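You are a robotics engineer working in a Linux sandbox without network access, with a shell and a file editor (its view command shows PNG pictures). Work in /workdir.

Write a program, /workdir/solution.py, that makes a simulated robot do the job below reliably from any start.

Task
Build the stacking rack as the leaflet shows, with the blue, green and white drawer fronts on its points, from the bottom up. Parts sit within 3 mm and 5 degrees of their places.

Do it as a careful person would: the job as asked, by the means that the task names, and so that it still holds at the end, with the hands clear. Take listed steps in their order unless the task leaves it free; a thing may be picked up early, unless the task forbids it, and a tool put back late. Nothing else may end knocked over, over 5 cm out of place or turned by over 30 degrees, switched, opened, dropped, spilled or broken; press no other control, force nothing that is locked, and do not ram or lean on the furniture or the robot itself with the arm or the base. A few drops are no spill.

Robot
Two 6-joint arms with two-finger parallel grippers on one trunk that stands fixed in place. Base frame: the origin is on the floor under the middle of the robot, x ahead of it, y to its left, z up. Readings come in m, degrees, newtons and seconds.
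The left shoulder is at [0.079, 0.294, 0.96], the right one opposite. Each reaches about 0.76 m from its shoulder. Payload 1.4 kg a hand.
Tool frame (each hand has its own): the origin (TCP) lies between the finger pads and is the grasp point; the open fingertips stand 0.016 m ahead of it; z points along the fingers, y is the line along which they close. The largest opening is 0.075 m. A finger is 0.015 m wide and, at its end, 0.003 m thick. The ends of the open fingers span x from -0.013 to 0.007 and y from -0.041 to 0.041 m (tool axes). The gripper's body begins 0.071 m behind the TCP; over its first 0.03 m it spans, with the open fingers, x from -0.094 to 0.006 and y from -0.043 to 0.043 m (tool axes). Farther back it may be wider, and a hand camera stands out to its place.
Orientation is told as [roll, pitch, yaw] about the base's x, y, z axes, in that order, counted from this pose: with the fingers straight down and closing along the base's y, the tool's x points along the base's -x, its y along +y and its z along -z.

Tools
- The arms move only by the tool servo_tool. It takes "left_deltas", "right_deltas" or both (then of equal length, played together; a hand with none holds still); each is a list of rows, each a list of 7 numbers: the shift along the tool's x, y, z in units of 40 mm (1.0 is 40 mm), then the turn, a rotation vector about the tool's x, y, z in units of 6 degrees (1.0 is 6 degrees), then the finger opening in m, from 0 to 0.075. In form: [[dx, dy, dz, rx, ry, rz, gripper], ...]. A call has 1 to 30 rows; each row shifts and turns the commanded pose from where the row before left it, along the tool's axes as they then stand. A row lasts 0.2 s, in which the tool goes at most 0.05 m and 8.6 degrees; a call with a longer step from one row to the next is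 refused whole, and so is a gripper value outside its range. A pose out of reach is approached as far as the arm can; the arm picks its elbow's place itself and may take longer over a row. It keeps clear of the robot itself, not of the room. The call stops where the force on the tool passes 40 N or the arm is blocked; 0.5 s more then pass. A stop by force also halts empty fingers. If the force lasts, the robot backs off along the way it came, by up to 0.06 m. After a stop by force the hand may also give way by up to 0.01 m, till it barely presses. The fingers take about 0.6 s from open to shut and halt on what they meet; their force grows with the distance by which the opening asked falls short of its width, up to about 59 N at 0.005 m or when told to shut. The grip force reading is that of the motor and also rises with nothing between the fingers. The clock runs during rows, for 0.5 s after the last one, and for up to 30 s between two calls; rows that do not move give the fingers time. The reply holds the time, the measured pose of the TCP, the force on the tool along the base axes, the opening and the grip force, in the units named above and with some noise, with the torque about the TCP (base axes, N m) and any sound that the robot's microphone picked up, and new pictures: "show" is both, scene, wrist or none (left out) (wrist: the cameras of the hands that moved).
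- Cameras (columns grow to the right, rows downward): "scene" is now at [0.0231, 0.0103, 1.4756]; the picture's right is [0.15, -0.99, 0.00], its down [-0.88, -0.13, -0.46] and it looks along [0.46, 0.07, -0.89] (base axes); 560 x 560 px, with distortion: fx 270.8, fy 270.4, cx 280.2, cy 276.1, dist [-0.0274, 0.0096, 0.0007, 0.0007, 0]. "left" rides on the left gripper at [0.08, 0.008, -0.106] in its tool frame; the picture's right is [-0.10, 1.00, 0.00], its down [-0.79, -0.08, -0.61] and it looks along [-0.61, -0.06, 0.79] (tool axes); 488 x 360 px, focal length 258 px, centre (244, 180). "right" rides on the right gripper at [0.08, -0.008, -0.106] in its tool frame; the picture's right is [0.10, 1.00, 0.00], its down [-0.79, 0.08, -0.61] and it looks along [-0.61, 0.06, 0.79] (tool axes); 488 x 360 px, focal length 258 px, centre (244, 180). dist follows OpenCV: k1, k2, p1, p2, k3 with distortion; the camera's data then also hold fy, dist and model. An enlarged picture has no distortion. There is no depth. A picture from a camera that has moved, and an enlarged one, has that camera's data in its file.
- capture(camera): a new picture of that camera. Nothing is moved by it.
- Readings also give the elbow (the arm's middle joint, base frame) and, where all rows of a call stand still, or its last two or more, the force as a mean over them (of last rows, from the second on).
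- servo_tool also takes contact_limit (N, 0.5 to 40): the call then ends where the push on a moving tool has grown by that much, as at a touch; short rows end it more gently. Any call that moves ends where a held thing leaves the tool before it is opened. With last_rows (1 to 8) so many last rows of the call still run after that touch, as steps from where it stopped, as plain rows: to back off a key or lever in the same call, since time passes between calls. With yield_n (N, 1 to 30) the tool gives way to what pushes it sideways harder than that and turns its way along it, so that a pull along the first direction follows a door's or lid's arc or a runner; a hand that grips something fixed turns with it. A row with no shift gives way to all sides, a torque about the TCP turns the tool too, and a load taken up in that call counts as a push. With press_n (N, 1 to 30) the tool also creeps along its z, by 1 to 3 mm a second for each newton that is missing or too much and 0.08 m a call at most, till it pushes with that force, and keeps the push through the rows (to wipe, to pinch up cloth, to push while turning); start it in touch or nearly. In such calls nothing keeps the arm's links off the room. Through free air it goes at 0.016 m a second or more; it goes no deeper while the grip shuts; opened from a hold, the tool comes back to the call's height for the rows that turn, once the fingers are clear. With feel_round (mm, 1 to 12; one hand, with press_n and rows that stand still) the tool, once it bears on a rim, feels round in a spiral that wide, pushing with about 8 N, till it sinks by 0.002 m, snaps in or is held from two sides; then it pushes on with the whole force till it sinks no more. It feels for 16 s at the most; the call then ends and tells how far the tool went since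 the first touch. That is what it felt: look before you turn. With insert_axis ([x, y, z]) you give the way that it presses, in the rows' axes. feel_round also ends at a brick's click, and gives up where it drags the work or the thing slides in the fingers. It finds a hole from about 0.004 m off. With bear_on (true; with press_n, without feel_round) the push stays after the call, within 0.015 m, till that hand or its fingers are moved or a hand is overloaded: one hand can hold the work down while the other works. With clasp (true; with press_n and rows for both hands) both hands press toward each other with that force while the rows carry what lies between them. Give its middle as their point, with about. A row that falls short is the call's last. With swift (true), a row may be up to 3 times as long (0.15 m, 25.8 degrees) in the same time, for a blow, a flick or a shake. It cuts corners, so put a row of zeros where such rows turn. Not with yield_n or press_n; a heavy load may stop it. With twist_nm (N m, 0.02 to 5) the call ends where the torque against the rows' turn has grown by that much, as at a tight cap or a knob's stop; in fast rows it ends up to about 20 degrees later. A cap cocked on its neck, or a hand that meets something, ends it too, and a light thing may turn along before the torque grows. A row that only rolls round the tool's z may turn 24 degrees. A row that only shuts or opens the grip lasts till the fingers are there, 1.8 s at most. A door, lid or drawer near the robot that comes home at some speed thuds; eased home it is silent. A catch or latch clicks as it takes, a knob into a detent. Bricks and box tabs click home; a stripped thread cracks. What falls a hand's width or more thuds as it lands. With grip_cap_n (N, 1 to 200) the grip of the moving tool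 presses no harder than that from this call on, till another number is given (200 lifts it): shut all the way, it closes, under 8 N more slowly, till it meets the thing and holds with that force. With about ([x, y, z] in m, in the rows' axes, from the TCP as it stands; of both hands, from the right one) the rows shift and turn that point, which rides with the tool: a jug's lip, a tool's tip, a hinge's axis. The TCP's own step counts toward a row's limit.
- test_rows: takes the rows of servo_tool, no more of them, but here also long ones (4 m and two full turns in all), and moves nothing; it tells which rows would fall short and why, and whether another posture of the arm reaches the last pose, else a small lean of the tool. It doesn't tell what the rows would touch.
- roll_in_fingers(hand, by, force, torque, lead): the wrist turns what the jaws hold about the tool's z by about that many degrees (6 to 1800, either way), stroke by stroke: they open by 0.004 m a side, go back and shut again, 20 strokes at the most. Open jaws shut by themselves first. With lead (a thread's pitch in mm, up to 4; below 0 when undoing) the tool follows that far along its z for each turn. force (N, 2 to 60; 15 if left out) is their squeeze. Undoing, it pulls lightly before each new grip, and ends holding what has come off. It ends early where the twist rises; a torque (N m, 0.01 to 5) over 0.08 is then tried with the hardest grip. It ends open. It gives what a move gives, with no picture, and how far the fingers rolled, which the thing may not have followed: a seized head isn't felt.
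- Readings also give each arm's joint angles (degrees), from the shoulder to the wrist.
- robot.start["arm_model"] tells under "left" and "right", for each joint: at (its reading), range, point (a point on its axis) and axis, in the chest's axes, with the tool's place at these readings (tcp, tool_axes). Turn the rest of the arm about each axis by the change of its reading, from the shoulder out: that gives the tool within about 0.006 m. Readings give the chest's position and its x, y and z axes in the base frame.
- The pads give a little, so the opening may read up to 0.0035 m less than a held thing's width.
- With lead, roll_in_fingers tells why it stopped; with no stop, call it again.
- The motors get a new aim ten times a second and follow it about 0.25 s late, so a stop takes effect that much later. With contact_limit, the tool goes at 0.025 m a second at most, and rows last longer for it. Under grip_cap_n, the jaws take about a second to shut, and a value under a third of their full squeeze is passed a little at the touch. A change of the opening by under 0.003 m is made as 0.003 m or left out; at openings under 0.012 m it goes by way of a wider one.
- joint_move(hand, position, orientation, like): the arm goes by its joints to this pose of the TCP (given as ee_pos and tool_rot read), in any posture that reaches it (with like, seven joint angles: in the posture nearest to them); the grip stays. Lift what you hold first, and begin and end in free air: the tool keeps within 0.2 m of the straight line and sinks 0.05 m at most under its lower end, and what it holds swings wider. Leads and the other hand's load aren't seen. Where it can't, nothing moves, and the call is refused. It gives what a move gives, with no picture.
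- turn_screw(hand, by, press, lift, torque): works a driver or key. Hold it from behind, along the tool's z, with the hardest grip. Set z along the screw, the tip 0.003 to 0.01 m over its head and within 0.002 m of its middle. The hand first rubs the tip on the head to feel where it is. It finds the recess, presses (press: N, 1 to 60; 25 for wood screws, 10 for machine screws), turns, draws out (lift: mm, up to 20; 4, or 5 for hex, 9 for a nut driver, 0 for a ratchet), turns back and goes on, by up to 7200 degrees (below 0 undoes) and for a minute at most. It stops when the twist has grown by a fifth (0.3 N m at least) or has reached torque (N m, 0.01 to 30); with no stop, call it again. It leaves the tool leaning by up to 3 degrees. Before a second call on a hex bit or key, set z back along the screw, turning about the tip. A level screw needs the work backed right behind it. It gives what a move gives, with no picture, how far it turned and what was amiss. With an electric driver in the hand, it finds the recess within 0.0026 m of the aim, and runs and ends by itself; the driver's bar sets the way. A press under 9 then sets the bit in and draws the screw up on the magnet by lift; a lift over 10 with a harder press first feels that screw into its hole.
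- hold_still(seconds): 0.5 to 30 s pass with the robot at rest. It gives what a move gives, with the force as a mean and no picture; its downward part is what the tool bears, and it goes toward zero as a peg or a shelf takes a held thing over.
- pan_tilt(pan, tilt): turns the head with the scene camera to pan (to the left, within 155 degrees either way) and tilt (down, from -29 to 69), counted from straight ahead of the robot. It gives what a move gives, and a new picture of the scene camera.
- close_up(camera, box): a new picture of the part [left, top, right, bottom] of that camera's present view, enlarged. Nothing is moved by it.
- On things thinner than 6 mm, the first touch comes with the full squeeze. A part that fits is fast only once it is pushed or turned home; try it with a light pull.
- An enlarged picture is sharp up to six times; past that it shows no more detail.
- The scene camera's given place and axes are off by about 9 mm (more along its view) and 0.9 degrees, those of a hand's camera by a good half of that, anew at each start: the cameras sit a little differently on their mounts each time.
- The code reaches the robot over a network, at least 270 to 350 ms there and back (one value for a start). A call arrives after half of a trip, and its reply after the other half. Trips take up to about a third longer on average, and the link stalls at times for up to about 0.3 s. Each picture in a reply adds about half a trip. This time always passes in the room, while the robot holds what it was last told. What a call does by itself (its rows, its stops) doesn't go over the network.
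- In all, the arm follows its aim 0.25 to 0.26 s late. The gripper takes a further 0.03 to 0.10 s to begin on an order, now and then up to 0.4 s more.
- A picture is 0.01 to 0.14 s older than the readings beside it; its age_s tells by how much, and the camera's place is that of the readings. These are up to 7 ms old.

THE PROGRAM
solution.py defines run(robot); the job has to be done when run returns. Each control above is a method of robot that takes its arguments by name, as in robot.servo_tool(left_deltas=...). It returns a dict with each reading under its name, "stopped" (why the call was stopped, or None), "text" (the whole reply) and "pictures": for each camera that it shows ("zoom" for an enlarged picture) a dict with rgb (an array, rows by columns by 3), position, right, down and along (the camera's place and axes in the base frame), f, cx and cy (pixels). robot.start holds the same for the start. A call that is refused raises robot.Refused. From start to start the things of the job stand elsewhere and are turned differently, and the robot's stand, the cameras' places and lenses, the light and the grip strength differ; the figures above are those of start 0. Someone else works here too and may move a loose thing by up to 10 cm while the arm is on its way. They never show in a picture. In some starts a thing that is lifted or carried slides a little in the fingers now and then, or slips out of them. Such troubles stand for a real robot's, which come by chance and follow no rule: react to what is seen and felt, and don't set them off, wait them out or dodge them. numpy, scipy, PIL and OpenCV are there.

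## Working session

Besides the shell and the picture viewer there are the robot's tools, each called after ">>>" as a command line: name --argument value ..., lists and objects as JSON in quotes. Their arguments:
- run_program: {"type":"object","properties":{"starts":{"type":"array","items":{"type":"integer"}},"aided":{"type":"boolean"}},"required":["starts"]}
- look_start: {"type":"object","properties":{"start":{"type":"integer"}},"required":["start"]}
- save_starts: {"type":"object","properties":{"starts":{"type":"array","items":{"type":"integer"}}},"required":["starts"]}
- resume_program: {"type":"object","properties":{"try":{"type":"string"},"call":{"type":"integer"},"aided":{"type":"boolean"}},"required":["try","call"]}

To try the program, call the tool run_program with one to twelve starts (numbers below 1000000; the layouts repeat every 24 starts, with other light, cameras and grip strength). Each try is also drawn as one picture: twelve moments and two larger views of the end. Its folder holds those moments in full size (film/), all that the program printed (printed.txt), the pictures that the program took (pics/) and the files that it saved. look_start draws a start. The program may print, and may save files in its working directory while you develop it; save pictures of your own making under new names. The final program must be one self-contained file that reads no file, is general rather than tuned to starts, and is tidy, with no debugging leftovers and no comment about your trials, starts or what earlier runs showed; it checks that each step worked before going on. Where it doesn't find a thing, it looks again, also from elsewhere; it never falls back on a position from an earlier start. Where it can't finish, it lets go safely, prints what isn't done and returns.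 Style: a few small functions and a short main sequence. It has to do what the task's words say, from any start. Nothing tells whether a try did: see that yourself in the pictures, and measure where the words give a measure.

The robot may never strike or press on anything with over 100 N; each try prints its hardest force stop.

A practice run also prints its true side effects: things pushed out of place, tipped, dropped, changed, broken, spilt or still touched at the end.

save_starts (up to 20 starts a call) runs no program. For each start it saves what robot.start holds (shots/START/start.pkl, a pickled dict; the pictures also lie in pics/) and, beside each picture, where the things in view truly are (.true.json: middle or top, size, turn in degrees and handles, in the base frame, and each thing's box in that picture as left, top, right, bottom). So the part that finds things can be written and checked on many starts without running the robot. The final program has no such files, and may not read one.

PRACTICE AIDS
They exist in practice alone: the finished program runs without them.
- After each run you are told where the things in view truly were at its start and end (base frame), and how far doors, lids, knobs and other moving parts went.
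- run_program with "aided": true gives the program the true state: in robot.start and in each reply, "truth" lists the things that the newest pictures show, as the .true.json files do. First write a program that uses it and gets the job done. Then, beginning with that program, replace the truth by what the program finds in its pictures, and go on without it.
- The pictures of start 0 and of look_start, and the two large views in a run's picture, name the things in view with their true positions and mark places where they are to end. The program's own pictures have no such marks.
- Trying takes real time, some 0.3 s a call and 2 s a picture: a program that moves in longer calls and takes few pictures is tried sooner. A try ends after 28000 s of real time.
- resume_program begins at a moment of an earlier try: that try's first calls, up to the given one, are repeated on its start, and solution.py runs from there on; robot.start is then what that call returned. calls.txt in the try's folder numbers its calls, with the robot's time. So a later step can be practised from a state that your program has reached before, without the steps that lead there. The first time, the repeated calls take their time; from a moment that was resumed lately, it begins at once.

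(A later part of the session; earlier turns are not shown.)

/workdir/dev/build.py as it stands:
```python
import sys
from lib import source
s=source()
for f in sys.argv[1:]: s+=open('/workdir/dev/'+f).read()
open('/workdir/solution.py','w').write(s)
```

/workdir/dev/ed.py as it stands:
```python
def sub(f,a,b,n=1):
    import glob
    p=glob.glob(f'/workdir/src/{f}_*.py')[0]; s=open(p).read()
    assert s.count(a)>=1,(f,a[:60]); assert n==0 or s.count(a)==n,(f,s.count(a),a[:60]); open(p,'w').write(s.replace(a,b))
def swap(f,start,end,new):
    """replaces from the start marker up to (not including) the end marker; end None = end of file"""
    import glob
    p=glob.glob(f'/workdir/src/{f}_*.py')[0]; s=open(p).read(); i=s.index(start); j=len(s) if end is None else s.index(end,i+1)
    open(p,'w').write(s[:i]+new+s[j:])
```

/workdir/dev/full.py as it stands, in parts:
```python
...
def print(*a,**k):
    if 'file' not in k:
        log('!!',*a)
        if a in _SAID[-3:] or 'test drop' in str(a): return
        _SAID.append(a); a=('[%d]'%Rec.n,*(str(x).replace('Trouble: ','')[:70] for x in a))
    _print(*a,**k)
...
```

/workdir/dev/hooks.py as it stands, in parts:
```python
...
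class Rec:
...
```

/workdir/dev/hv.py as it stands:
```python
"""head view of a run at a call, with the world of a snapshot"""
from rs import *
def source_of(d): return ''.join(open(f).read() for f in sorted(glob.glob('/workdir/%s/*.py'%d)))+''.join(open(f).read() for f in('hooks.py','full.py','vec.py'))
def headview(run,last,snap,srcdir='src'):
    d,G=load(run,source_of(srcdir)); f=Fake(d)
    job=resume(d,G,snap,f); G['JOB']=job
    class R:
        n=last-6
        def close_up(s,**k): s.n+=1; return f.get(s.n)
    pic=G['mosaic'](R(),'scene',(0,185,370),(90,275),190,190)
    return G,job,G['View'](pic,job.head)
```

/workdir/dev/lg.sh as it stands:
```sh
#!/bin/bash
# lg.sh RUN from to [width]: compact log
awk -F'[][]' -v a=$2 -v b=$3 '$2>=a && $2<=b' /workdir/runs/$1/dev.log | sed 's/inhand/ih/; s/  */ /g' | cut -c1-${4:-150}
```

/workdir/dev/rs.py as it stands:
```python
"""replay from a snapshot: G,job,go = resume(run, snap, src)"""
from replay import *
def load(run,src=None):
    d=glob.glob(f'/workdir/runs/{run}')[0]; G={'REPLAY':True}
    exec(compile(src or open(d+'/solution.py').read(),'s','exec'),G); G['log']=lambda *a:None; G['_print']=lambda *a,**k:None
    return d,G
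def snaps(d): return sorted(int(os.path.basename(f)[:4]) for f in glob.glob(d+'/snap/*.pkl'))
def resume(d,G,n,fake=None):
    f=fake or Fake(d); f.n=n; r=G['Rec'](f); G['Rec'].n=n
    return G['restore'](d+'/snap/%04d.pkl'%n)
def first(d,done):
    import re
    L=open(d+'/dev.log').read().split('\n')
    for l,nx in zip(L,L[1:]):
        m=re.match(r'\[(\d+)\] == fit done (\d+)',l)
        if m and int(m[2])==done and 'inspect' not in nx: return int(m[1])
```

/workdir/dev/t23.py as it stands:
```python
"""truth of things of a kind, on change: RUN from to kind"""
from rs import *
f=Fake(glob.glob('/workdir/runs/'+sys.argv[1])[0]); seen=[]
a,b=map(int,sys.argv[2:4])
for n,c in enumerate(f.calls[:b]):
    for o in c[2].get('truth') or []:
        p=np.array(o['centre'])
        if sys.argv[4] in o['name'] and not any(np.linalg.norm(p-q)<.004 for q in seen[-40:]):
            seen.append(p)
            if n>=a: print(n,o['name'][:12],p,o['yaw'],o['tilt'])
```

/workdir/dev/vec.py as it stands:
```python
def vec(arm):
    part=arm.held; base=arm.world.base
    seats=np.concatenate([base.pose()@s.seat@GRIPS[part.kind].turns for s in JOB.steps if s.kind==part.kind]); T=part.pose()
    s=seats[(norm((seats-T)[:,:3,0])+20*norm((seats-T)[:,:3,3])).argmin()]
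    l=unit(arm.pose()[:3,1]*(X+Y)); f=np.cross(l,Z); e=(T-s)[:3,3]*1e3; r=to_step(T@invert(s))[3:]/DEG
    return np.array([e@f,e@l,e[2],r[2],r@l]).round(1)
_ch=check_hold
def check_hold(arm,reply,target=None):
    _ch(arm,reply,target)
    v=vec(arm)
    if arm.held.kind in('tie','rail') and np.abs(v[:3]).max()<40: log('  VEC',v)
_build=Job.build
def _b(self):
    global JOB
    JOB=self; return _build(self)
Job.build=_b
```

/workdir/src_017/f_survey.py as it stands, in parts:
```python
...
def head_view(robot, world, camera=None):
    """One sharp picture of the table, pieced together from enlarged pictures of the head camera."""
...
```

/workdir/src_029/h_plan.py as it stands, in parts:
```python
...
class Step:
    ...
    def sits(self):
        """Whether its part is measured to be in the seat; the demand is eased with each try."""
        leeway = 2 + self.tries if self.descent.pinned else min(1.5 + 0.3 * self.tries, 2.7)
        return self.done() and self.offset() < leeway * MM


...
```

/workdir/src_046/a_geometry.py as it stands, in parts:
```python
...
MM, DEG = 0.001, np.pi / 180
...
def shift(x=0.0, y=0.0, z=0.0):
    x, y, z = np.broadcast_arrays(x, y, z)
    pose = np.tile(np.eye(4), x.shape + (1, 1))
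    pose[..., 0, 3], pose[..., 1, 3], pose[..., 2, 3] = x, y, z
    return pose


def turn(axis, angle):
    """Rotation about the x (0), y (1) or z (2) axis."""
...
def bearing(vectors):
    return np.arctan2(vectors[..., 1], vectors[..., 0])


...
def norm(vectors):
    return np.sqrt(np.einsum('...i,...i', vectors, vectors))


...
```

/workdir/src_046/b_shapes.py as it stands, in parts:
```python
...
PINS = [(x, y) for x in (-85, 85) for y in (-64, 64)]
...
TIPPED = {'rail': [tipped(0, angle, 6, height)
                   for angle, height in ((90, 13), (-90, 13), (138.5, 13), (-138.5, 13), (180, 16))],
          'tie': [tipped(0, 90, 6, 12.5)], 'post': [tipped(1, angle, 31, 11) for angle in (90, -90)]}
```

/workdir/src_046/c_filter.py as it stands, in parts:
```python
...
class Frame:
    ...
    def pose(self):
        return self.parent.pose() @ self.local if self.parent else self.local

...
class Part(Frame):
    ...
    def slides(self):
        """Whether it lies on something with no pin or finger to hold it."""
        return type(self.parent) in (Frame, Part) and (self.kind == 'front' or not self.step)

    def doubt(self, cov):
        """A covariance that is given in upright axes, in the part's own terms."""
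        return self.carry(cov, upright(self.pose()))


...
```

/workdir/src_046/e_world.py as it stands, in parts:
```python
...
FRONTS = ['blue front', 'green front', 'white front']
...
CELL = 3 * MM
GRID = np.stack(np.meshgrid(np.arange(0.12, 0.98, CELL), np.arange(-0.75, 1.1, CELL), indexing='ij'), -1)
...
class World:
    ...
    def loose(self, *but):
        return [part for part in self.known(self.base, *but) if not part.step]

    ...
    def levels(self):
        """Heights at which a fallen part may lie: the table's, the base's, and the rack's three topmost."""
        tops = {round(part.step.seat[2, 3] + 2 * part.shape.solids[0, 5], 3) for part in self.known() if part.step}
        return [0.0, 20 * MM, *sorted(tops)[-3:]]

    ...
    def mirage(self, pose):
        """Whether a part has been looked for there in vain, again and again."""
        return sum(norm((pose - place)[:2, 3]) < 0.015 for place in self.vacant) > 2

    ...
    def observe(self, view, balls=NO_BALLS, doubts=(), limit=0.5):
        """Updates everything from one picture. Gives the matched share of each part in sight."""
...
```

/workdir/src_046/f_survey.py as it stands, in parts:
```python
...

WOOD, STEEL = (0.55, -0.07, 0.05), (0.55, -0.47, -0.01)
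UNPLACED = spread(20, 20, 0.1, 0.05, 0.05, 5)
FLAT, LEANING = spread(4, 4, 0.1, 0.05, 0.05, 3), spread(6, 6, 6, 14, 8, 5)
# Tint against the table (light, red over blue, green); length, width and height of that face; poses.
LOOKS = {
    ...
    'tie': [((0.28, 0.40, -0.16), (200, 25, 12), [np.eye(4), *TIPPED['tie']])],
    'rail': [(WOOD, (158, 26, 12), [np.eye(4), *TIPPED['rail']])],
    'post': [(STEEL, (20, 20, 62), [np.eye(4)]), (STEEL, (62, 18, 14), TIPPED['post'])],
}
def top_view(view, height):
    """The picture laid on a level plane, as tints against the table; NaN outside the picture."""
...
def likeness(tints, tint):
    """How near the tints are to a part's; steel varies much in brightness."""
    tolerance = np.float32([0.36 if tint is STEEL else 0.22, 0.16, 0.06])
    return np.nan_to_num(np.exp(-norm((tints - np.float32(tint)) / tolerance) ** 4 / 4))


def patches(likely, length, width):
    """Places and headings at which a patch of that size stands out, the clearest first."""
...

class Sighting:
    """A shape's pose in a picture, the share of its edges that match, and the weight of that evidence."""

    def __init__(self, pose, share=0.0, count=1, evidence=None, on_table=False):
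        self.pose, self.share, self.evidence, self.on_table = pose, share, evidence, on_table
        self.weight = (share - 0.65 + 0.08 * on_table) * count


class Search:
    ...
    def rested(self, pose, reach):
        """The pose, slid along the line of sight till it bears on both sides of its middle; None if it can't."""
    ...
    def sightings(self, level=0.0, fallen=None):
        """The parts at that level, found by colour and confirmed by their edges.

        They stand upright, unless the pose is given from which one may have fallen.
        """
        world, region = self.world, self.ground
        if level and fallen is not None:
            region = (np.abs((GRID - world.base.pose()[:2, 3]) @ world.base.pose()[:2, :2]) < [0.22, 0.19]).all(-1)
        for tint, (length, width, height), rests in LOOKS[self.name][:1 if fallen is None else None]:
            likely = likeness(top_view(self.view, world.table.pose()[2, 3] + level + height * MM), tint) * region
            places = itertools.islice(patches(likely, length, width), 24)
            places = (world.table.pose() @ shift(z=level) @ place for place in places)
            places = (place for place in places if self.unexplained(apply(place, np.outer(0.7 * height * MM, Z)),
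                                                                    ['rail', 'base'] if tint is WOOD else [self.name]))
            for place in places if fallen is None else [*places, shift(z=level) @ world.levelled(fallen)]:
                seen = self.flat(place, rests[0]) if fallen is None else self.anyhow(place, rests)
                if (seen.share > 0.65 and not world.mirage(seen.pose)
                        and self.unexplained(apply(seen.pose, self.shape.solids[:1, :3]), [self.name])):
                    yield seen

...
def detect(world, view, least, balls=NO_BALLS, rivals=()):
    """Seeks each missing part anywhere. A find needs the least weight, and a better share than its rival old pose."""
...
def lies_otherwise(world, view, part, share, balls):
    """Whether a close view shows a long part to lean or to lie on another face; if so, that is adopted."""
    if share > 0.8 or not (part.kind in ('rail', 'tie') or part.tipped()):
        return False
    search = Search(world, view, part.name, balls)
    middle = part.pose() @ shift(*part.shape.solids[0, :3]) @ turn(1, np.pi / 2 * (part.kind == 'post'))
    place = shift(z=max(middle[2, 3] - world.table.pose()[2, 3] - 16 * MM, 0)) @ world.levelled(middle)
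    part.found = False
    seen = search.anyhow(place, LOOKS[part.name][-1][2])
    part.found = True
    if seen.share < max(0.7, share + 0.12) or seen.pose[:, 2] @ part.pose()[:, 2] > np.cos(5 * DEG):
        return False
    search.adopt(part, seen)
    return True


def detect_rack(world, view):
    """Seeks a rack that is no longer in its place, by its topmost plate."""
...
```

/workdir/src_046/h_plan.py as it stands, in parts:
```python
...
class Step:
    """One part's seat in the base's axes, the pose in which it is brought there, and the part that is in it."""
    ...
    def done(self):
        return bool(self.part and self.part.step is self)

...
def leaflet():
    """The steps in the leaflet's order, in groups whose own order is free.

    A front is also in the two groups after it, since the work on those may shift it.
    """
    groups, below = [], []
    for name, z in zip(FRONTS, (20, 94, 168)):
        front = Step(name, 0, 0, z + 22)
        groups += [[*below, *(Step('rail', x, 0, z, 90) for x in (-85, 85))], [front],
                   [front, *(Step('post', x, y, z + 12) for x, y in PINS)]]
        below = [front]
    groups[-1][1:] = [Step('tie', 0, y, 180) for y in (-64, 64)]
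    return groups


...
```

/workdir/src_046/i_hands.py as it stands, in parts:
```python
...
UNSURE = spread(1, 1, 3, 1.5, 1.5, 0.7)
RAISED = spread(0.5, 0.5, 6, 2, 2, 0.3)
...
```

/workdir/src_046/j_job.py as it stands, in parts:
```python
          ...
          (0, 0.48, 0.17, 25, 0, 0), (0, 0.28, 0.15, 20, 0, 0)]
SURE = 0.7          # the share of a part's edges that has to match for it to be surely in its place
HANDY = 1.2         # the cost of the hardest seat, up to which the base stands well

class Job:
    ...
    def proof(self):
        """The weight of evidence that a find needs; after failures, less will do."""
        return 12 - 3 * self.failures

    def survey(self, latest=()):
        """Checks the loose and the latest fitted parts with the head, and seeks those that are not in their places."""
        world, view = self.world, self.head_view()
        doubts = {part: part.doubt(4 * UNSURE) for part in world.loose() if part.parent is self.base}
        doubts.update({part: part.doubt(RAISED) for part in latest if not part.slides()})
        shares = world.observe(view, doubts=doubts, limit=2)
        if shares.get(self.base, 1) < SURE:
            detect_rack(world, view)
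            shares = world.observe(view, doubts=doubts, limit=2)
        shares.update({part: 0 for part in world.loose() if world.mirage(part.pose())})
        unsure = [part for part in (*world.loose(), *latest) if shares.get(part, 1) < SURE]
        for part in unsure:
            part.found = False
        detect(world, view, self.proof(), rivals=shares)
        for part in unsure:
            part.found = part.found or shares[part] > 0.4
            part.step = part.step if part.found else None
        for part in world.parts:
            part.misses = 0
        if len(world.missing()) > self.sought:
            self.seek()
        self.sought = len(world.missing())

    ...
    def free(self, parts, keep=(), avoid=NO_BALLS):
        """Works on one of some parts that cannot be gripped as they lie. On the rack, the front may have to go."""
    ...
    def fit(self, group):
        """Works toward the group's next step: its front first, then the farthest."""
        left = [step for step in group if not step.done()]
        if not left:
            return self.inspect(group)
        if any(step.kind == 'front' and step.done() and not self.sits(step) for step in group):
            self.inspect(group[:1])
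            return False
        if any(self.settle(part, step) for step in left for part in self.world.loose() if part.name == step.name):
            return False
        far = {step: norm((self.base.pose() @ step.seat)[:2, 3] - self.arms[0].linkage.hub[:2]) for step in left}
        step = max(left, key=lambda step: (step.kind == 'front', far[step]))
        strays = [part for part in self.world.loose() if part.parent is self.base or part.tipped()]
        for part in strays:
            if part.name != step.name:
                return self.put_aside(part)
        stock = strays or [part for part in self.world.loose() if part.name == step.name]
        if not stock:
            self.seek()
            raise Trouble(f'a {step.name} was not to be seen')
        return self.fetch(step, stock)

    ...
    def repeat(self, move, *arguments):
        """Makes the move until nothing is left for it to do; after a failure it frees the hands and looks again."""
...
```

```bash
cd /workdir/dev; cat > /tmp/e.py <<'E'
from ed import *
sub('f',"WOOD, STEEL = (0.55, -0.07, 0.05), (0.55, -0.47, -0.01)","WOOD, STEEL, YELLOW = (0.55, -0.07, 0.05), (0.55, -0.47, -0.01), (0.25, 0.6, 0.4)")
sub('f',"""    'rail': [(WOOD, (158, 26, 12), [np.eye(4), *TIPPED['rail']])],
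""","""    'rail': [(tint, size, [np.eye(4), *TIPPED['rail']]) for tint, size in ((WOOD, (158, 26, 12)), (YELLOW, (57, 0, 17)))],
""".replace("for tint, size in","\n             for tint, size in").replace("]) \n","])\n"))
sub('f','''class Sighting:
''','''def spot_pairs(mask, length):
    """Places and headings of two spots that lie so far apart. A rail's points show even when it lies on wood."""
    spots = GRID[0, 0] + cv2.connectedComponentsWithStats(mask.astype(np.uint8))[3][1:, ::-1] * CELL
    for a, b in itertools.combinations(spots, 2):
        if abs(norm(a - b) - length * MM) < 6 * MM:
            yield shift(*(a + b) / 2) @ turn(2, bearing(a - b))


class Sighting:
''')
sub('f','''            likely = likeness(top_view(self.view, world.table.pose()[2, 3] + level + height * MM), tint) * region
            places = itertools.islice(patches(likely, length, width), 24)
            places = (world.table.pose() @ shift(z=level) @ place for place in places)
''','''            tints = top_view(self.view, world.table.pose()[2, 3] + level + height * MM)
            places = (patches(likeness(tints, tint) * region, length, width) if width else
                      spot_pairs((tints / tint > 0.55)[..., 1:].all(-1) & region, length))
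            places = (world.table.pose() @ shift(z=level) @ place for place in itertools.islice(places, 24))
''')
sub('f',"# Tint against the table (light, red over blue, green); length, width and height of that face; poses.",
 "# Tint against the table (light, red over blue, green); length, width and height of that face, or of a pair of\n# spots if it has no width; poses.")
swap('h','''    """The steps in the leaflet's order''','''    groups[-1][1:]''','''    """The steps in the leaflet's order, in groups that are checked together; among like parts the order is free.

    A group begins with the parts that its work rests on or may shift.
    """
    groups, below = [], []
    for name, z in zip(FRONTS, (20, 94, 168)):
        rails, front = [Step('rail', x, 0, z, 90) for x in (-85, 85)], Step(name, 0, 0, z + 22)
        groups += [[*below, *rails], [*rails, front], [front, *(Step('post', x, y, z + 12) for x, y in PINS)]]
        below = groups[-1]
''')
swap('j','''    def survey(self, latest=()):''','''        for part in world.parts:
            part.misses = 0''','''    def survey(self, fitted=()):
        """Checks the loose and some fitted parts with the head, and seeks those that are not in their places."""
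        world, view = self.world, self.head_view()
        latest = [part for part in fitted if part.kind in ('front', fitted[-1].kind)]
        doubts = {part: part.doubt(4 * UNSURE) for part in world.loose() if part.parent is self.base}
        doubts.update({part: part.doubt(RAISED) for part in latest if not part.slides()})
        shares = world.observe(view, doubts=doubts, limit=2)
        if shares.get(self.base, 1) < SURE:
            detect_rack(world, view)
            shares = world.observe(view, doubts=doubts, limit=2)
        shares.update({part: 0 for part in world.loose() if world.mirage(part.pose())})
        demands = {**dict.fromkeys(fitted, LIKELY), **dict.fromkeys((*world.loose(), *latest), SURE)}
        unsure = [part for part, demand in demands.items() if shares.get(part, 1) < demand]
        for part in unsure:
            part.found = False
        detect(world, view, self.proof(), rivals=shares)
        for part in unsure:
            part.found = part.found or shares[part] > LIKELY
            part.step = part.step if part.found else None
''')
sub('j','''SURE = 0.7          # the share of a part's edges that has to match for it to be surely in its place
HANDY = 1.2         # the cost''','''SURE, LIKELY = 0.7, 0.55    # the share of a part's edges that has to match for it to be in its place
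HANDY = 1.2                 # the cost''')
sub('j','''        """Works toward the group's next step: its front first, then the farthest."""''','''        """Works toward the group's next step: of the first kind that is left, the farthest."""''')
sub('j','''        if any(step.kind == 'front' and step.done() and not self.sits(step) for step in group):
''','''        if group[-1].kind == 'front' and group[-1].done():
            group[-1].part.step = None
        if group[0].kind == 'front' and group[0].done() and not self.sits(group[0]):
''')
sub('j',"key=lambda step: (step.kind == 'front', far[step]))","key=lambda step: (step.kind == left[0].kind, far[step]))")
E
PYTHONPATH=. python3 /tmp/e.py; cat ed.py; sed -n '/^def leaflet/,/return groups/p' ../src/h_plan.py; sed -n '/^LOOKS/,/^}/p' ../src/f_survey.py; python3 lint.py
```

```text
def sub(f,a,b,n=1):
    import glob
    p=glob.glob(f'/workdir/src/{f}_*.py')[0]; s=open(p).read()
    assert s.count(a)>=1,(f,a[:60]); assert n==0 or s.count(a)==n,(f,s.count(a),a[:60]); open(p,'w').write(s.replace(a,b))
def swap(f,start,end,new):
    """replaces from the start marker up to (not including) the end marker; end None = end of file"""
    import glob
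    p=glob.glob(f'/workdir/src/{f}_*.py')[0]; s=open(p).read(); i=s.index(start); j=len(s) if end is None else s.index(end,i+1)
    open(p,'w').write(s[:i]+new+s[j:])
def leaflet():
    """The steps in the leaflet's order, in groups that are checked together; among like parts the order is free.

    A group begins with the parts that its work rests on or may shift.
    """
    groups, below = [], []
    for name, z in zip(FRONTS, (20, 94, 168)):
        rails, front = [Step('rail', x, 0, z, 90) for x in (-85, 85)], Step(name, 0, 0, z + 22)
        groups += [[*below, *rails], [*rails, front], [front, *(Step('post', x, y, z + 12) for x, y in PINS)]]
        below = groups[-1]
    groups[-1][1:] = [Step('tie', 0, y, 180) for y in (-64, 64)]
    return groups
LOOKS = {
    'blue front': [((-0.05, -0.89, -0.03), (240, 90, 18), [np.eye(4)])],
    'green front': [((0.52, -0.38, 0.10), (240, 90, 18), [np.eye(4)])],
    'white front': [((0.90, -0.42, 0.01), (240, 90, 18), [np.eye(4)])],
    'base': [(WOOD, (230, 176, 14), [np.eye(4)])],
    'tie': [((0.28, 0.40, -0.16), (200, 25, 12), [np.eye(4), *TIPPED['tie']])],
    'rail': [(tint, size, [np.eye(4), *TIPPED['rail']])
             for tint, size in ((WOOD, (158, 26, 12)), (YELLOW, (57, 0, 17)))],
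    'post': [(STEEL, (20, 20, 62), [np.eye(4)]), (STEEL, (62, 18, 14), TIPPED['post'])],
}
lines 2255 over120 []
unused top ['run']
unused methods []
unused attrs []
```

```bash
cd /workdir/dev; cat > t27.py <<'E'
"""detect a part in a recorded head view: RUN last snap tag"""
from hv import *
import time
G,job,view=headview(sys.argv[1],int(sys.argv[2]),int(sys.argv[3])); w=job.world
G['log']=lambda *x:print(*[str(y)[:150] for y in x])
part=next(p for p in w.parts if G['tag'](p)==sys.argv[4]); part.found=False; w.vacant=[]
t=time.time(); s=G['Search'](w,view,part.name)
for level in w.levels():
    for seen in s.sightings(level,part.pose()): print(level,seen.pose[:3,3].round(3),round(np.degrees(np.arccos(seen.pose[2,2]))),'%.2f %.0f'%(seen.share,seen.weight))
print(time.time()-t)
E
python3 t27.py 047_start394 114 187 ra8; python3 t27.py 047_start390 289 289 ra7;  python3 t27.py 047_start401 768 768 ra11
```

```text
0.02 [0.39 0.31 0.77] 92 0.85 12
0.02 [0.47 0.22 0.78] 179 0.98 39
0.02 [0.39 0.31 0.77] 92 0.85 12
0.032 [0.39 0.3  0.78] 92 0.80 9
0.032 [0.47 0.22 0.79] 175 0.89 39
0.032 [0.39 0.3  0.78] 92 0.80 9
2.535702705383301
0.0 [0.62 0.04 0.76] 172 0.95 52
0.0 [0.62 0.04 0.74] 0 0.92 43
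0.0 [0.62 0.04 0.74] 0 0.92 43
0.0 [0.62 0.04 0.74] 0 0.92 43
0.02 [0.62 0.04 0.76] 177 0.95 40
0.02 [0.62 0.04 0.76] 177 0.95 40
6.194319009780884
0.0 [0.6  0.04 0.76] 89 0.92 36
0.0 [0.61 0.03 0.75] 90 0.87 52
0.0 [0.61 0.02 0.76] 92 0.76 22
0.0 [0.61 0.03 0.75] 90 0.91 55
0.0 [0.61 0.03 0.75] 90 0.91 55
0.02 [0.6  0.04 0.76] 88 0.93 36
0.02 [0.6  0.03 0.76] 88 0.93 44
0.02 [0.6  0.03 0.76] 88 0.92 43
0.02 [0.6  0.03 0.76] 88 0.92 43
0.18 [0.37 0.17 0.92] 170 0.70 4
4.943630695343018
```

```bash
cd /workdir/dev; cat > /tmp/t.py <<'E'
from hv import *
G,job,view=headview('047_start394',114,187); w=job.world
part=next(p for p in w.parts if G['tag'](p)=='ra8'); part.found=False; w.vacant=[]
s=G['Search'](w,view,'rail')
for n in('flat','leaning'):
    def wrap(n):
        f=getattr(s,n)
        def g(place,rest):
            o=f(place,rest)
            if abs(place[0,3]-.47)<.02: print(n,place[:3,3].round(3),round(np.degrees(np.arccos(rest[2,2]))),o.pose[:3,3].round(3),'%.2f %.0f'%(o.share,o.weight),s.rested(o.pose,0) is not None)
            return o
        setattr(s,n,g)
    wrap(n)
list(s.sightings(.02,part.pose()))
print(w.base.pose()[:3,3],w.table.pose()[2,3])
E
PYTHONPATH=. python3 /tmp/t.py; python3 t23.py 047_start394 104 115 rail
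```

```text
104 pointed rail [0.476 0.224 0.771] -77.0 0Traceback (most recent call last):
  File "/tmp/t.py", line 2, in <module>
    G,job,view=headview('047_start394',114,187); w=job.world
               ~~~~~~~~^^^^^^^^^^^^^^^^^^^^^^^^
  File "/workdir/dev/hv.py", line 5, in headview
    d,G=load(run,source_of(srcdir)); f=Fake(d)
        ~~~~^^^^^^^^^^^^^^^^^^^^^^^
  File "/workdir/dev/rs.py", line 5, in load
    exec(compile(src or open(d+'/solution.py').read(),'s','exec'),G); G['log']=lambda *a:None; G['_print']=lambda *a,**k:None
    ~~~~^^^^^^^^^^^^^^^^^^^^^^^^^^^^^^^^^^^^^^^^^^^^^^^^^^^^^^^^^^^^
  File "s", line 12, in <module>
ModuleNotFoundError: No module named 'cv2'
```

```bash
cd /workdir/dev; cp /tmp/t.py t28.py; python3 t28.py
```

```text
flat [0.47 0.22 0.76] 0 [0.48 0.22 0.76] 0.95 36 True
flat [0.47 0.22 0.76] 90 [0.47 0.22 0.77] 0.85 12 True
flat [0.47 0.22 0.76] 90 [0.48 0.23 0.77] 0.78 8 True
flat [0.47 0.22 0.76] 138 [0.47 0.22 0.77] 0.50 -26 True
flat [0.47 0.22 0.76] 138 [0.47 0.22 0.77] 0.62 -5 True
leaning [0.47 0.22 0.76] 0 [0.48 0.22 0.76] 0.96 35 True
leaning [0.47 0.22 0.76] 90 [0.47 0.22 0.77] 0.92 15 True
leaning [0.47 0.22 0.76] 90 [0.47 0.23 0.77] 0.00 -1 False
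leaning [0.47 0.22 0.76] 138 [0.47 0.22 0.78] 0.98 39 True
leaning [0.47 0.22 0.76] 138 [0.47 0.22 0.78] 0.98 27 True
leaning [0.47 0.22 0.76] 180 [0.47 0.22 0.78] 0.98 28 True
[0.47 0.21 0.74] 0.736632242061986
```

```bash
cd /workdir/dev; cat > /tmp/e.py <<'E'
from ed import *
sub('f',"""    'rail': [(tint, size, [np.eye(4), *TIPPED['rail']])
             for tint, size in ((WOOD, (158, 26, 12)), (YELLOW, (57, 0, 17)))],
""","""    'rail': [(WOOD, (158, 26, 12), [np.eye(4), *TIPPED['rail']]),
             (YELLOW, (57, 0, 17), [np.eye(4), *TIPPED['rail'][:2]])],
""")
sub('f',"LOOKS[part.name][-1][2])","LOOKS[part.name][part.kind == 'post'][2])")
E
PYTHONPATH=. python3 /tmp/e.py; python3 t27.py 047_start394 114 187 ra8; cat res.py; ./lg.sh 047_start390 700 730 120 | grep -E "==|!!|ADOPT"; ls ../runs/047_start390/snap ../runs/047_start401/snap | tr '\n' ' '
```

```text
0.02 [0.39 0.31 0.77] 92 0.85 12
0.02 [0.48 0.22 0.76] 0 0.95 36
0.02 [0.39 0.31 0.77] 92 0.85 12
0.032 [0.39 0.3  0.78] 92 0.80 9
0.032 [0.47 0.22 0.77] 2 0.96 34
0.032 [0.39 0.3  0.78] 92 0.80 9
2.1531596183776855
RESUME='/workdir/runs/044_start376/snap/0583.pkl'
def PRELUDE(job):
    for p in job.world.loose(): p.found=False
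    job.failed=True
[705] == fit done 16
[722] == fit done 17
[722] == inspect done 17
[722] == survey done 17
[729] == rescue done 17
[729] == fit done 17
../runs/047_start390/snap: 0030.pkl 0045.pkl 0062.pkl 0096.pkl 0113.pkl 0130.pkl 0137.pkl 0151.pkl 0158.pkl 0174.pkl 0191.pkl 0208.pkl 0223.pkl 0231.pkl 0245.pkl 0252.pkl 0267.pkl 0289.pkl 0312.pkl 0336.pkl 0357.pkl 0373.pkl 0381.pkl 0396.pkl 0403.pkl 0421.pkl 0437.pkl 0451.pkl 0468.pkl 0491.pkl 0510.pkl 0518.pkl 0536.pkl 0581.pkl 0595.pkl 0605.pkl 0628.pkl 0643.pkl 0650.pkl 0668.pkl 0698.pkl 0705.pkl 0722.pkl 0729.pkl 0749.pkl 0768.pkl 0789.pkl 0795.pkl 0820.pkl 0844.pkl 0865.pkl 0892.pkl 0908.pkl 0927.pkl 0937.pkl 0950.pkl 0962.pkl 0973.pkl 0984.pkl 0995.pkl 1010.pkl 1026.pkl 1036.pkl 1047.pkl  ../runs/047_start401/snap: 0030.pkl 0044.pkl 0078.pkl 0095.pkl 0114.pkl 0122.pkl 0141.pkl 0159.pkl 0174.pkl 0181.pkl 0202.pkl 0220.pkl 0228.pkl 0279.pkl 0309.pkl 0326.pkl 0342.pkl 0350.pkl 0370.pkl 0386.pkl 0406.pkl 0420.pkl 0441.pkl 0462.pkl 0481.pkl 0504.pkl 0522.pkl 0540.pkl 0548.pkl 0565.pkl 0572.pkl 0606.pkl 0612.pkl 0634.pkl 0651.pkl 0667.pkl 0683.pkl 0700.pkl 0718.pkl 0726.pkl 0746.pkl 0768.pkl 0791.pkl 0809.pkl 0816.pkl 0822.pkl 0828.pkl 0834.pkl 0840.pkl 0856.pkl 0863.pkl 0882.pkl 0907.pkl 0923.pkl 0939.pkl 0963.pkl 0994.pkl 1012.pkl 1049.pkl 1055.pkl 1073.pkl 1156.pkl 1162.pkl 1186.pkl 1219.pkl 1301.pkl 1320.pkl 1326.pkl 
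```

```bash
cd /workdir/dev; grep -n -A22 "^def run" full.py | head -40; cat > res.py <<'E'
RESUME='/workdir/runs/047_start401/snap/0809.pkl'
def PRELUDE(job):
    g = job.groups
    for i in (1,4,7): g[i] = [*[s for s in g[i-1] if s.kind=='rail'], *g[i]]
    for i in (3,6): g[i] = [*g[i-1], *g[i][1:]]
    job.repeat(job.fit, g[6])
E
python3 build.py hooks.py full.py vec.py res.py
```

```text
44:def run(robot):
45-    global RESUME
46-    robot=Rec(robot)
47-    try:
48-        if isinstance(RESUME,list):
49-            def key(r): return np.ravel([p['position'] for p in (r.get('pictures') or {}).values()] or r['left_ee_pos'])
50-            def at(run,n):
51-                f=open('/workdir/runs/%s/calls.pkl'%run,'rb')
52-                for _ in range(n+1): c=_pk.load(f)
53-                k=key(c[2]); return np.abs(k-key(robot.start)).max() if len(k)==len(key(robot.start)) else 1e9
54-            RESUME='/workdir/runs/%s/snap/%04d.pkl'%min(RESUME,key=lambda r:at(*r)); log(RESUME)
55-        if RESUME:
56-            job=restore(RESUME); Rec.base=int(RESUME[-8:-4])
57-            try: globals().get('PRELUDE',lambda job:0)(job); job.build()
58-            except Trouble as t: print('Giving up',t)
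59-            finally: job.finish()
60-        else: _run(robot)
61-    except Exception:
62-        log(_tb.format_exc()); print('CRASH',_tb.format_exc()[-200:])
63-    finally:
64-        log('END calls',Rec.n,'cpu %.0f'%_tm.process_time())
65-
66-_adopt=Search.adopt
```

```bash
cd /workdir/dev; cat > res.py <<'E'
RESUME=[('047_start401',809),('047_start390',698),('047_start394',187)]
def PRELUDE(job):
    g = job.groups
    for i in (1,4,7): g[i] = [*[s for s in g[i-1] if s.kind=='rail'], *g[i]]
    for i in (3,6): g[i] = [*g[i-1], *g[i][1:]]
    if Rec.base==187:
        for p in job.world.loose():
            if p.parent is job.base: p.found=False
        job.failed=True
    else: job.repeat(job.fit, g[6 if Rec.base==809 else 7])
E
python3 build.py hooks.py full.py vec.py res.py
```

```text
(no output)
```

>>> resume_program --try "047_start401" --call 809 --aided true

```text
start 401: the program ran to its end; ended at 3038 s after 457 calls; force stops 0; side effects: none; picture: runs/048_start401/film.png
truly, at the start (base frame, m): rack base middle [0.556, 0.17, 0.764], turned 172.0 degrees; pointed rail middle [0.298, -0.217, 0.751], turned 166.0 degrees; pointed rail middle [0.367, -0.101, 0.751], turned 4.0 degrees; blue slab front middle [0.464, 0.514, 0.761], turned -90.0 degrees; rack post middle [0.369, -0.218, 0.785], turned -83.0 degrees; rack post middle [0.514, -0.202, 0.785], turned -53.0 degrees; rack post middle [0.43, -0.236, 0.785], turned -55.0 degrees; rack post middle [0.517, -0.256, 0.785], turned -87.0 degrees; pointed rail middle [0.463, -0.046, 0.751], turned -19.0 degrees; pointed rail middle [0.407, -0.381, 0.751], turned -96.0 degrees; green slab front middle [0.599, 0.475, 0.761], turned -96.0 degrees; rack post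 middle [0.371, -0.269, 0.785], turned -56.0 degrees; rack post middle [0.42, -0.288, 0.785], turned -91.0 degrees; rack post middle [0.573, -0.22, 0.785], turned -93.0 degrees; rack post middle [0.538, -0.295, 0.785], turned -80.0 degrees; pointed rail middle [0.591, -0.11, 0.751], turned 3.0 degrees
truly, at the end (base frame, m): rack base middle [0.489, 0.152, 0.764], turned -165.0 degrees; pointed rail middle [0.571, 0.174, 0.845], turned -165.0 degrees; pointed rail middle [0.571, 0.174, 0.771], turned 15.0 degrees; blue slab front middle [0.488, 0.152, 0.803], turned -165.0 degrees; rack post middle [0.588, 0.113, 0.817], turned 148.0 degrees; rack post middle [0.555, 0.233, 0.892], turned -54.0 degrees; rack post middle [0.554, 0.236, 0.817], turned 74.0 degrees; rack post middle [0.619, 0.17, 0.751], turned -165.0 degrees; pointed rail middle [0.407, 0.131, 0.771], turned 15.0 degrees; pointed rail middle [0.407, 0.131, 0.845], turned 15.0 degrees; green slab front middle [0.489, 0.152, 0.877], turned -165.0 degrees; rack post middle [0.39, 0.193, 0.891], turned 94.0 degrees; rack post middle [0.423, 0.069, 0.817], turned 57.0 degrees; rack post middle [0.39, 0.192, 0.817], turned -21.0 degrees; rack post middle [0.423, 0.069, 0.891], turned 12.0 degrees; pointed rail middle [0.574, 0.169, 0.911], turned 17.0 degrees
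[282] the seat for a post is out of reach.
[457] Giving up the work makes no headway
[457] Not fitted: post, post, white front, tie, tie.
```

>>> resume_program --try "047_start390" --call 698 --aided true

```text
start 390: the program ran to its end; ended at 1901 s after 135 calls; force stops 0; side effects: dry front white is still touched; picture: runs/049_start390/film.png
truly, at the start (base frame, m): rack base middle [0.547, 0.224, 0.764], turned -89.0 degrees; pointed rail middle [0.362, 0.011, 0.751], turned -9.0 degrees; pointed rail middle [0.397, -0.354, 0.751], turned 127.0 degrees; blue slab front middle [0.513, 0.502, 0.761], turned -90.0 degrees; rack post middle [0.366, -0.168, 0.785], turned -110.0 degrees; rack post middle [0.551, -0.073, 0.785], turned -117.0 degrees; rack post middle [0.629, -0.059, 0.785], turned -122.0 degrees; rack post middle [0.717, -0.099, 0.785], turned -56.0 degrees; pointed rail middle [0.456, -0.027, 0.751], turned 27.0 degrees; pointed rail middle [0.673, 0.19, 0.751], turned -174.0 degrees; green slab front middle [0.635, 0.485, 0.761], turned -82.0 degrees; rack post middle [0.341, -0.256, 0.785], turned -92.0 degrees; rack post middle [0.483, -0.254, 0.785], turned -104.0 degrees; rack post middle [0.536, -0.207, 0.785], turned -102.0 degrees; rack post middle [0.742, -0.221, 0.785], turned -80.0 degrees; pointed rail middle [0.639, 0.008, 0.751], turned -77.0 degrees
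truly, at the end (base frame, m): rack base middle [0.469, 0.207, 0.764], turned -54.0 degrees; pointed rail middle [0.52, 0.138, 0.771], turned 126.0 degrees; pointed rail middle [0.52, 0.138, 0.845], turned 126.0 degrees; blue slab front middle [0.469, 0.206, 0.803], turned -54.0 degrees; rack post middle [0.572, 0.175, 0.891], turned -51.0 degrees; rack post middle [0.368, 0.238, 0.891], turned -7.0 degrees; pointed rail middle [0.419, 0.275, 0.771], turned 126.0 degrees; pointed rail middle [0.419, 0.276, 0.919], turned -54.0 degrees; green slab front middle [0.47, 0.207, 0.877], turned -54.0 degrees; rack post middle [0.368, 0.238, 0.817], turned -118.0 degrees; rack post middle [0.471, 0.1, 0.892], turned -42.0 degrees; rack post middle [0.468, 0.1, 0.817], turned -44.0 degrees; rack post middle [0.471, 0.314, 0.891], turned 21.0 degrees; pointed rail middle [0.419, 0.276, 0.845], turned -54.0 degrees; pointed rail middle [0.537, 0.106, 0.91], turned -85.0 degrees; white slab front middle [0.54, 0.418, 0.8], turned -51.0 degrees
[135] CRASH ns for s in JOB.steps if s.kind==part.kind]); T=part.pose()
```

>>> resume_program --try "047_start394" --call 187 --aided true

```text
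start 394: the program ran to its end; ended at 1278 s after 386 calls; force stops 0; side effects: none; picture: runs/050_start394/film.png
truly, at the start (base frame, m): rack base middle [0.508, 0.174, 0.764], turned -85.0 degrees; pointed rail middle [0.307, -0.048, 0.751], turned 179.0 degrees; pointed rail middle [0.484, -0.426, 0.751], turned -102.0 degrees; blue slab front middle [0.477, 0.497, 0.761], turned -87.0 degrees; rack post middle [0.322, -0.236, 0.785], turned -106.0 degrees; rack post middle [0.393, -0.145, 0.785], turned -54.0 degrees; rack post middle [0.57, -0.193, 0.785], turned -92.0 degrees; rack post middle [0.491, -0.236, 0.785], turned -102.0 degrees; pointed rail middle [0.442, -0.11, 0.751], turned 0.0 degrees; pointed rail middle [0.777, -0.149, 0.751], turned -158.0 degrees; green slab front middle [0.595, 0.493, 0.761], turned -90.0 degrees; rack post middle [0.324, -0.294, 0.785], turned -84.0 degrees; rack post middle [0.517, -0.189, 0.785], turned -73.0 degrees; rack post middle [0.436, -0.268, 0.785], turned -88.0 degrees; rack post middle [0.628, -0.205, 0.785], turned -103.0 degrees; pointed rail middle [0.534, -0.057, 0.751], turned -150.0 degrees
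truly, at the end (base frame, m): rack base middle [0.465, 0.209, 0.764], turned -56.0 degrees; pointed rail middle [0.513, 0.138, 0.771], turned -56.0 degrees; pointed rail middle [0.417, 0.279, 0.845], turned -56.0 degrees; blue slab front middle [0.464, 0.208, 0.803], turned -56.0 degrees; rack post middle [0.459, 0.102, 0.891], turned -70.0 degrees; rack post middle [0.459, 0.103, 0.817], turned -114.0 degrees; pointed rail middle [0.513, 0.138, 0.845], turned 124.0 degrees; pointed rail middle [0.723, -0.163, 0.751], turned -143.0 degrees; green slab front middle [0.465, 0.208, 0.877], turned -56.0 degrees; rack post middle [0.47, 0.315, 0.891], turned 39.0 degrees; rack post middle [0.364, 0.243, 0.817], turned -9.0 degrees; rack post middle [0.566, 0.174, 0.891], turned 16.0 degrees; rack post middle [0.364, 0.243, 0.891], turned -41.0 degrees; pointed rail middle [0.418, 0.279, 0.771], turned -56.0 degrees; pointed rail middle [0.709, 0.128, 0.751], turned -40.0 degrees; white slab front middle [0.354, 0.466, 0.761], turned -90.0 degrees
[323] the rail lies otherwise than it seemed.
[332] a rail is out of reach.
[386] Giving up the work makes no headway
[386] Not fitted: green front, rail, rail, white front, tie, tie.
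```

```bash
cd /workdir/dev; ./sm.sh '050*394' | tail -c 1500; ./sm.sh '049*390' | tail -c 1500; tail -30 ../runs/049_start390/dev.log | cut -c1-160; ./sm.sh '048*401' | tail -c 1500
```

```text
=== 050_start394
S.. [8]L:ra8 >........ S [31]L:bl1 >.... S {bl1 [-0.3 0.9] true [-0.3 1.4]} [53]L:po15 >..... [71]R:po12 >... [88]L:po13 >.... [105]R:po17 >...... S {bl1 [0.2 1.4] true [-0.3 1.4]} [133]L:ra10 >......... [152]R:ra6 >........... S {bl1 [-0.  1.2] true [-0.3 1.4]} [180]L:gr2 >... S {gr2 [-0.5 -0.3] true [-1.5 -0.3]} [201]L:po18 >..... [220]R:po16 >.... [238]L:po14 >.... [256]R:po19 >..... S {gr2 [-0.6 0.3] true [-1.  0.5]} [282]R:ti5 [291]TOW RA7 [0.03 0.  ] [-0.16 -0.04 -0.  ]  >.. >... S <ra7 0.90/68 table [ 0.72 -0.17 0.74] tilt 0> S {gr2 [-0.7 -0.1] true [-1.  0.5]} [320]R:ra7s <ra7 0.89/38 lean [ 0.7 -0.17 0.76] tilt 179> [323]!! rail lies otherwise than it seemed. S........ [332]!! a rail is out of reach. S.... [338]!! a rail is out of reach. S.... [344]!! a rail is out of reach. S.... [350]!! a rail is out of reach. S.... [356]!! a rail is out of reach. S.... [362]!! a rail is out of reach. S.... [368]!! a rail is out of reach. S.... [374]!! a rail is out of reach. S.... [380]!! a rail is out of reach. S.... [386]!! a rail is out of reach. [386]!! Giving up work makes no headway [386]!! Not fitted: green front, rail, rail, white front, tie, tie. END calls 386 cpu 71
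=== 049_start390
S [7]== seek done 16 [116]MISSING ra8 {wh3 [1.5 2.4] } S [123]MISSING ra8 [123]L:wh3 > [135]!! CRASH ns for s in JOB.steps if s.kind==part.kind]); T=part.pose() END calls 135 cpu 65
             ~~~~~~~~~~^^
  File "solution.py", line 2236, in finish
    self.recover()
    ~~~~~~~~~~~~^^
  File "solution.py", line 2201, in recover
    self.lay_down(arm)
    ~~~~~~~~~~~~~^^^^^
  File "solution.py", line 2020, in lay_down
    set_down(arm, spot)
    ~~~~~~~~^^^^^^^^^^^
  File "solution.py", line 1689, in set_down
    seat = put(arm, world.table, invert(world.table.pose()) @ spot, descent)
  File "solution.py", line 2309, in g
    log('>>',name,text(*a,**k),'t=%.0f'%Rec.me.last.get('time',0) if hasattr(Rec.me,'_r') and 'last' in vars(Rec.me) else ''); return f(*a,**k)
                                                                                                                                      ~^^^^^^^^
  File "solution.py", line 1659, in put
    check_hold(arm, approach(arm, frame.pose() @ outside @ seat @ invert(part.local), descent.sight), frame)
    ~~~~~~~~~~^^^^^^^^^^^^^^^^^^^^^^^^^^^^^^^^^^^^^^^^^^^^^^^^^^^^^^^^^^^^^^^^^^^^^^^^^^^^^^^^^^^^^^^^^^^^^^
  File "solution.py", line 2390, in check_hold
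    v=vec(arm)
  File "solution.py", line 2383, in vec
    seats=np.concatenate([base.pose()@s.seat@GRIPS[part.kind].turns for s in JOB.steps if s.kind==part.kind]); T=part.pose()
                                                                             ^^^
NameError: name 'JOB' is not defined. Did you mean: 'Job'?

[135] !! CRASH ns for s in JOB.steps if s.kind==part.kind]); T=part.pose()
                                                                             ^^^
NameError: name 'JOB' is not defined. Did you mean: 'Job'?

[135] END calls 135 cpu 65
=== 048_start401
S [7]== seek done 14 <po15 0.73/16 table [ 0.83 -0.33 0.74] tilt 0> <po17 0.79/17 table [0.96 0.73 0.75] tilt 90> {gr2 [0.2 0.4] true [0.1 -0.1]} S [81]== seek done 13 <po17 0.89/15 table [0.98 0.75 0.75] tilt 90> [190]MISSING po15. S [197]== seek done 14 <po15 0.84/13 lean [0.61 0.16 0.93] tilt 95> <po17 0.78/15 table [0.96 0.82 0.75] tilt 90>.... [282]!! seat for a post is out of reach. S [290]== seek done 14 <po15 0.76/14 table [0.93 0.75 0.75] tilt 90> <po17 0.89/14 table [0.95 0.7 0.75] tilt 90> [369]!! seat for a post is out of reach. S [377]== seek done 14 <po15 0.80/15 lean [0.86 0.05 0.75] tilt 89> <po17 0.70/10 table [0.94 0.04 0.75] tilt 90>.... [407]!! seat for a post is out of reach. S <po15 0.73/5 lean [0.55 0.22 0.86] tilt 5> <po17 0.70/3 lean [0.65 0.1 0.93] tilt 90>........ [415]!! seat for a post is out of reach. S........ [421]!! seat for a post is out of reach. S........ [427]!! seat for a post is out of reach. S........ [433]!! seat for a post is out of reach. S........ [439]!! seat for a post is out of reach. S........ [445]!! seat for a post is out of reach. S........ [451]!! seat for a post is out of reach. S........ [457]!! seat for a post is out of reach. [457]!! Giving up work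 makes no headway [457]!! Not fitted: post, post, white front, tie, tie. END calls 457 cpu 627
```

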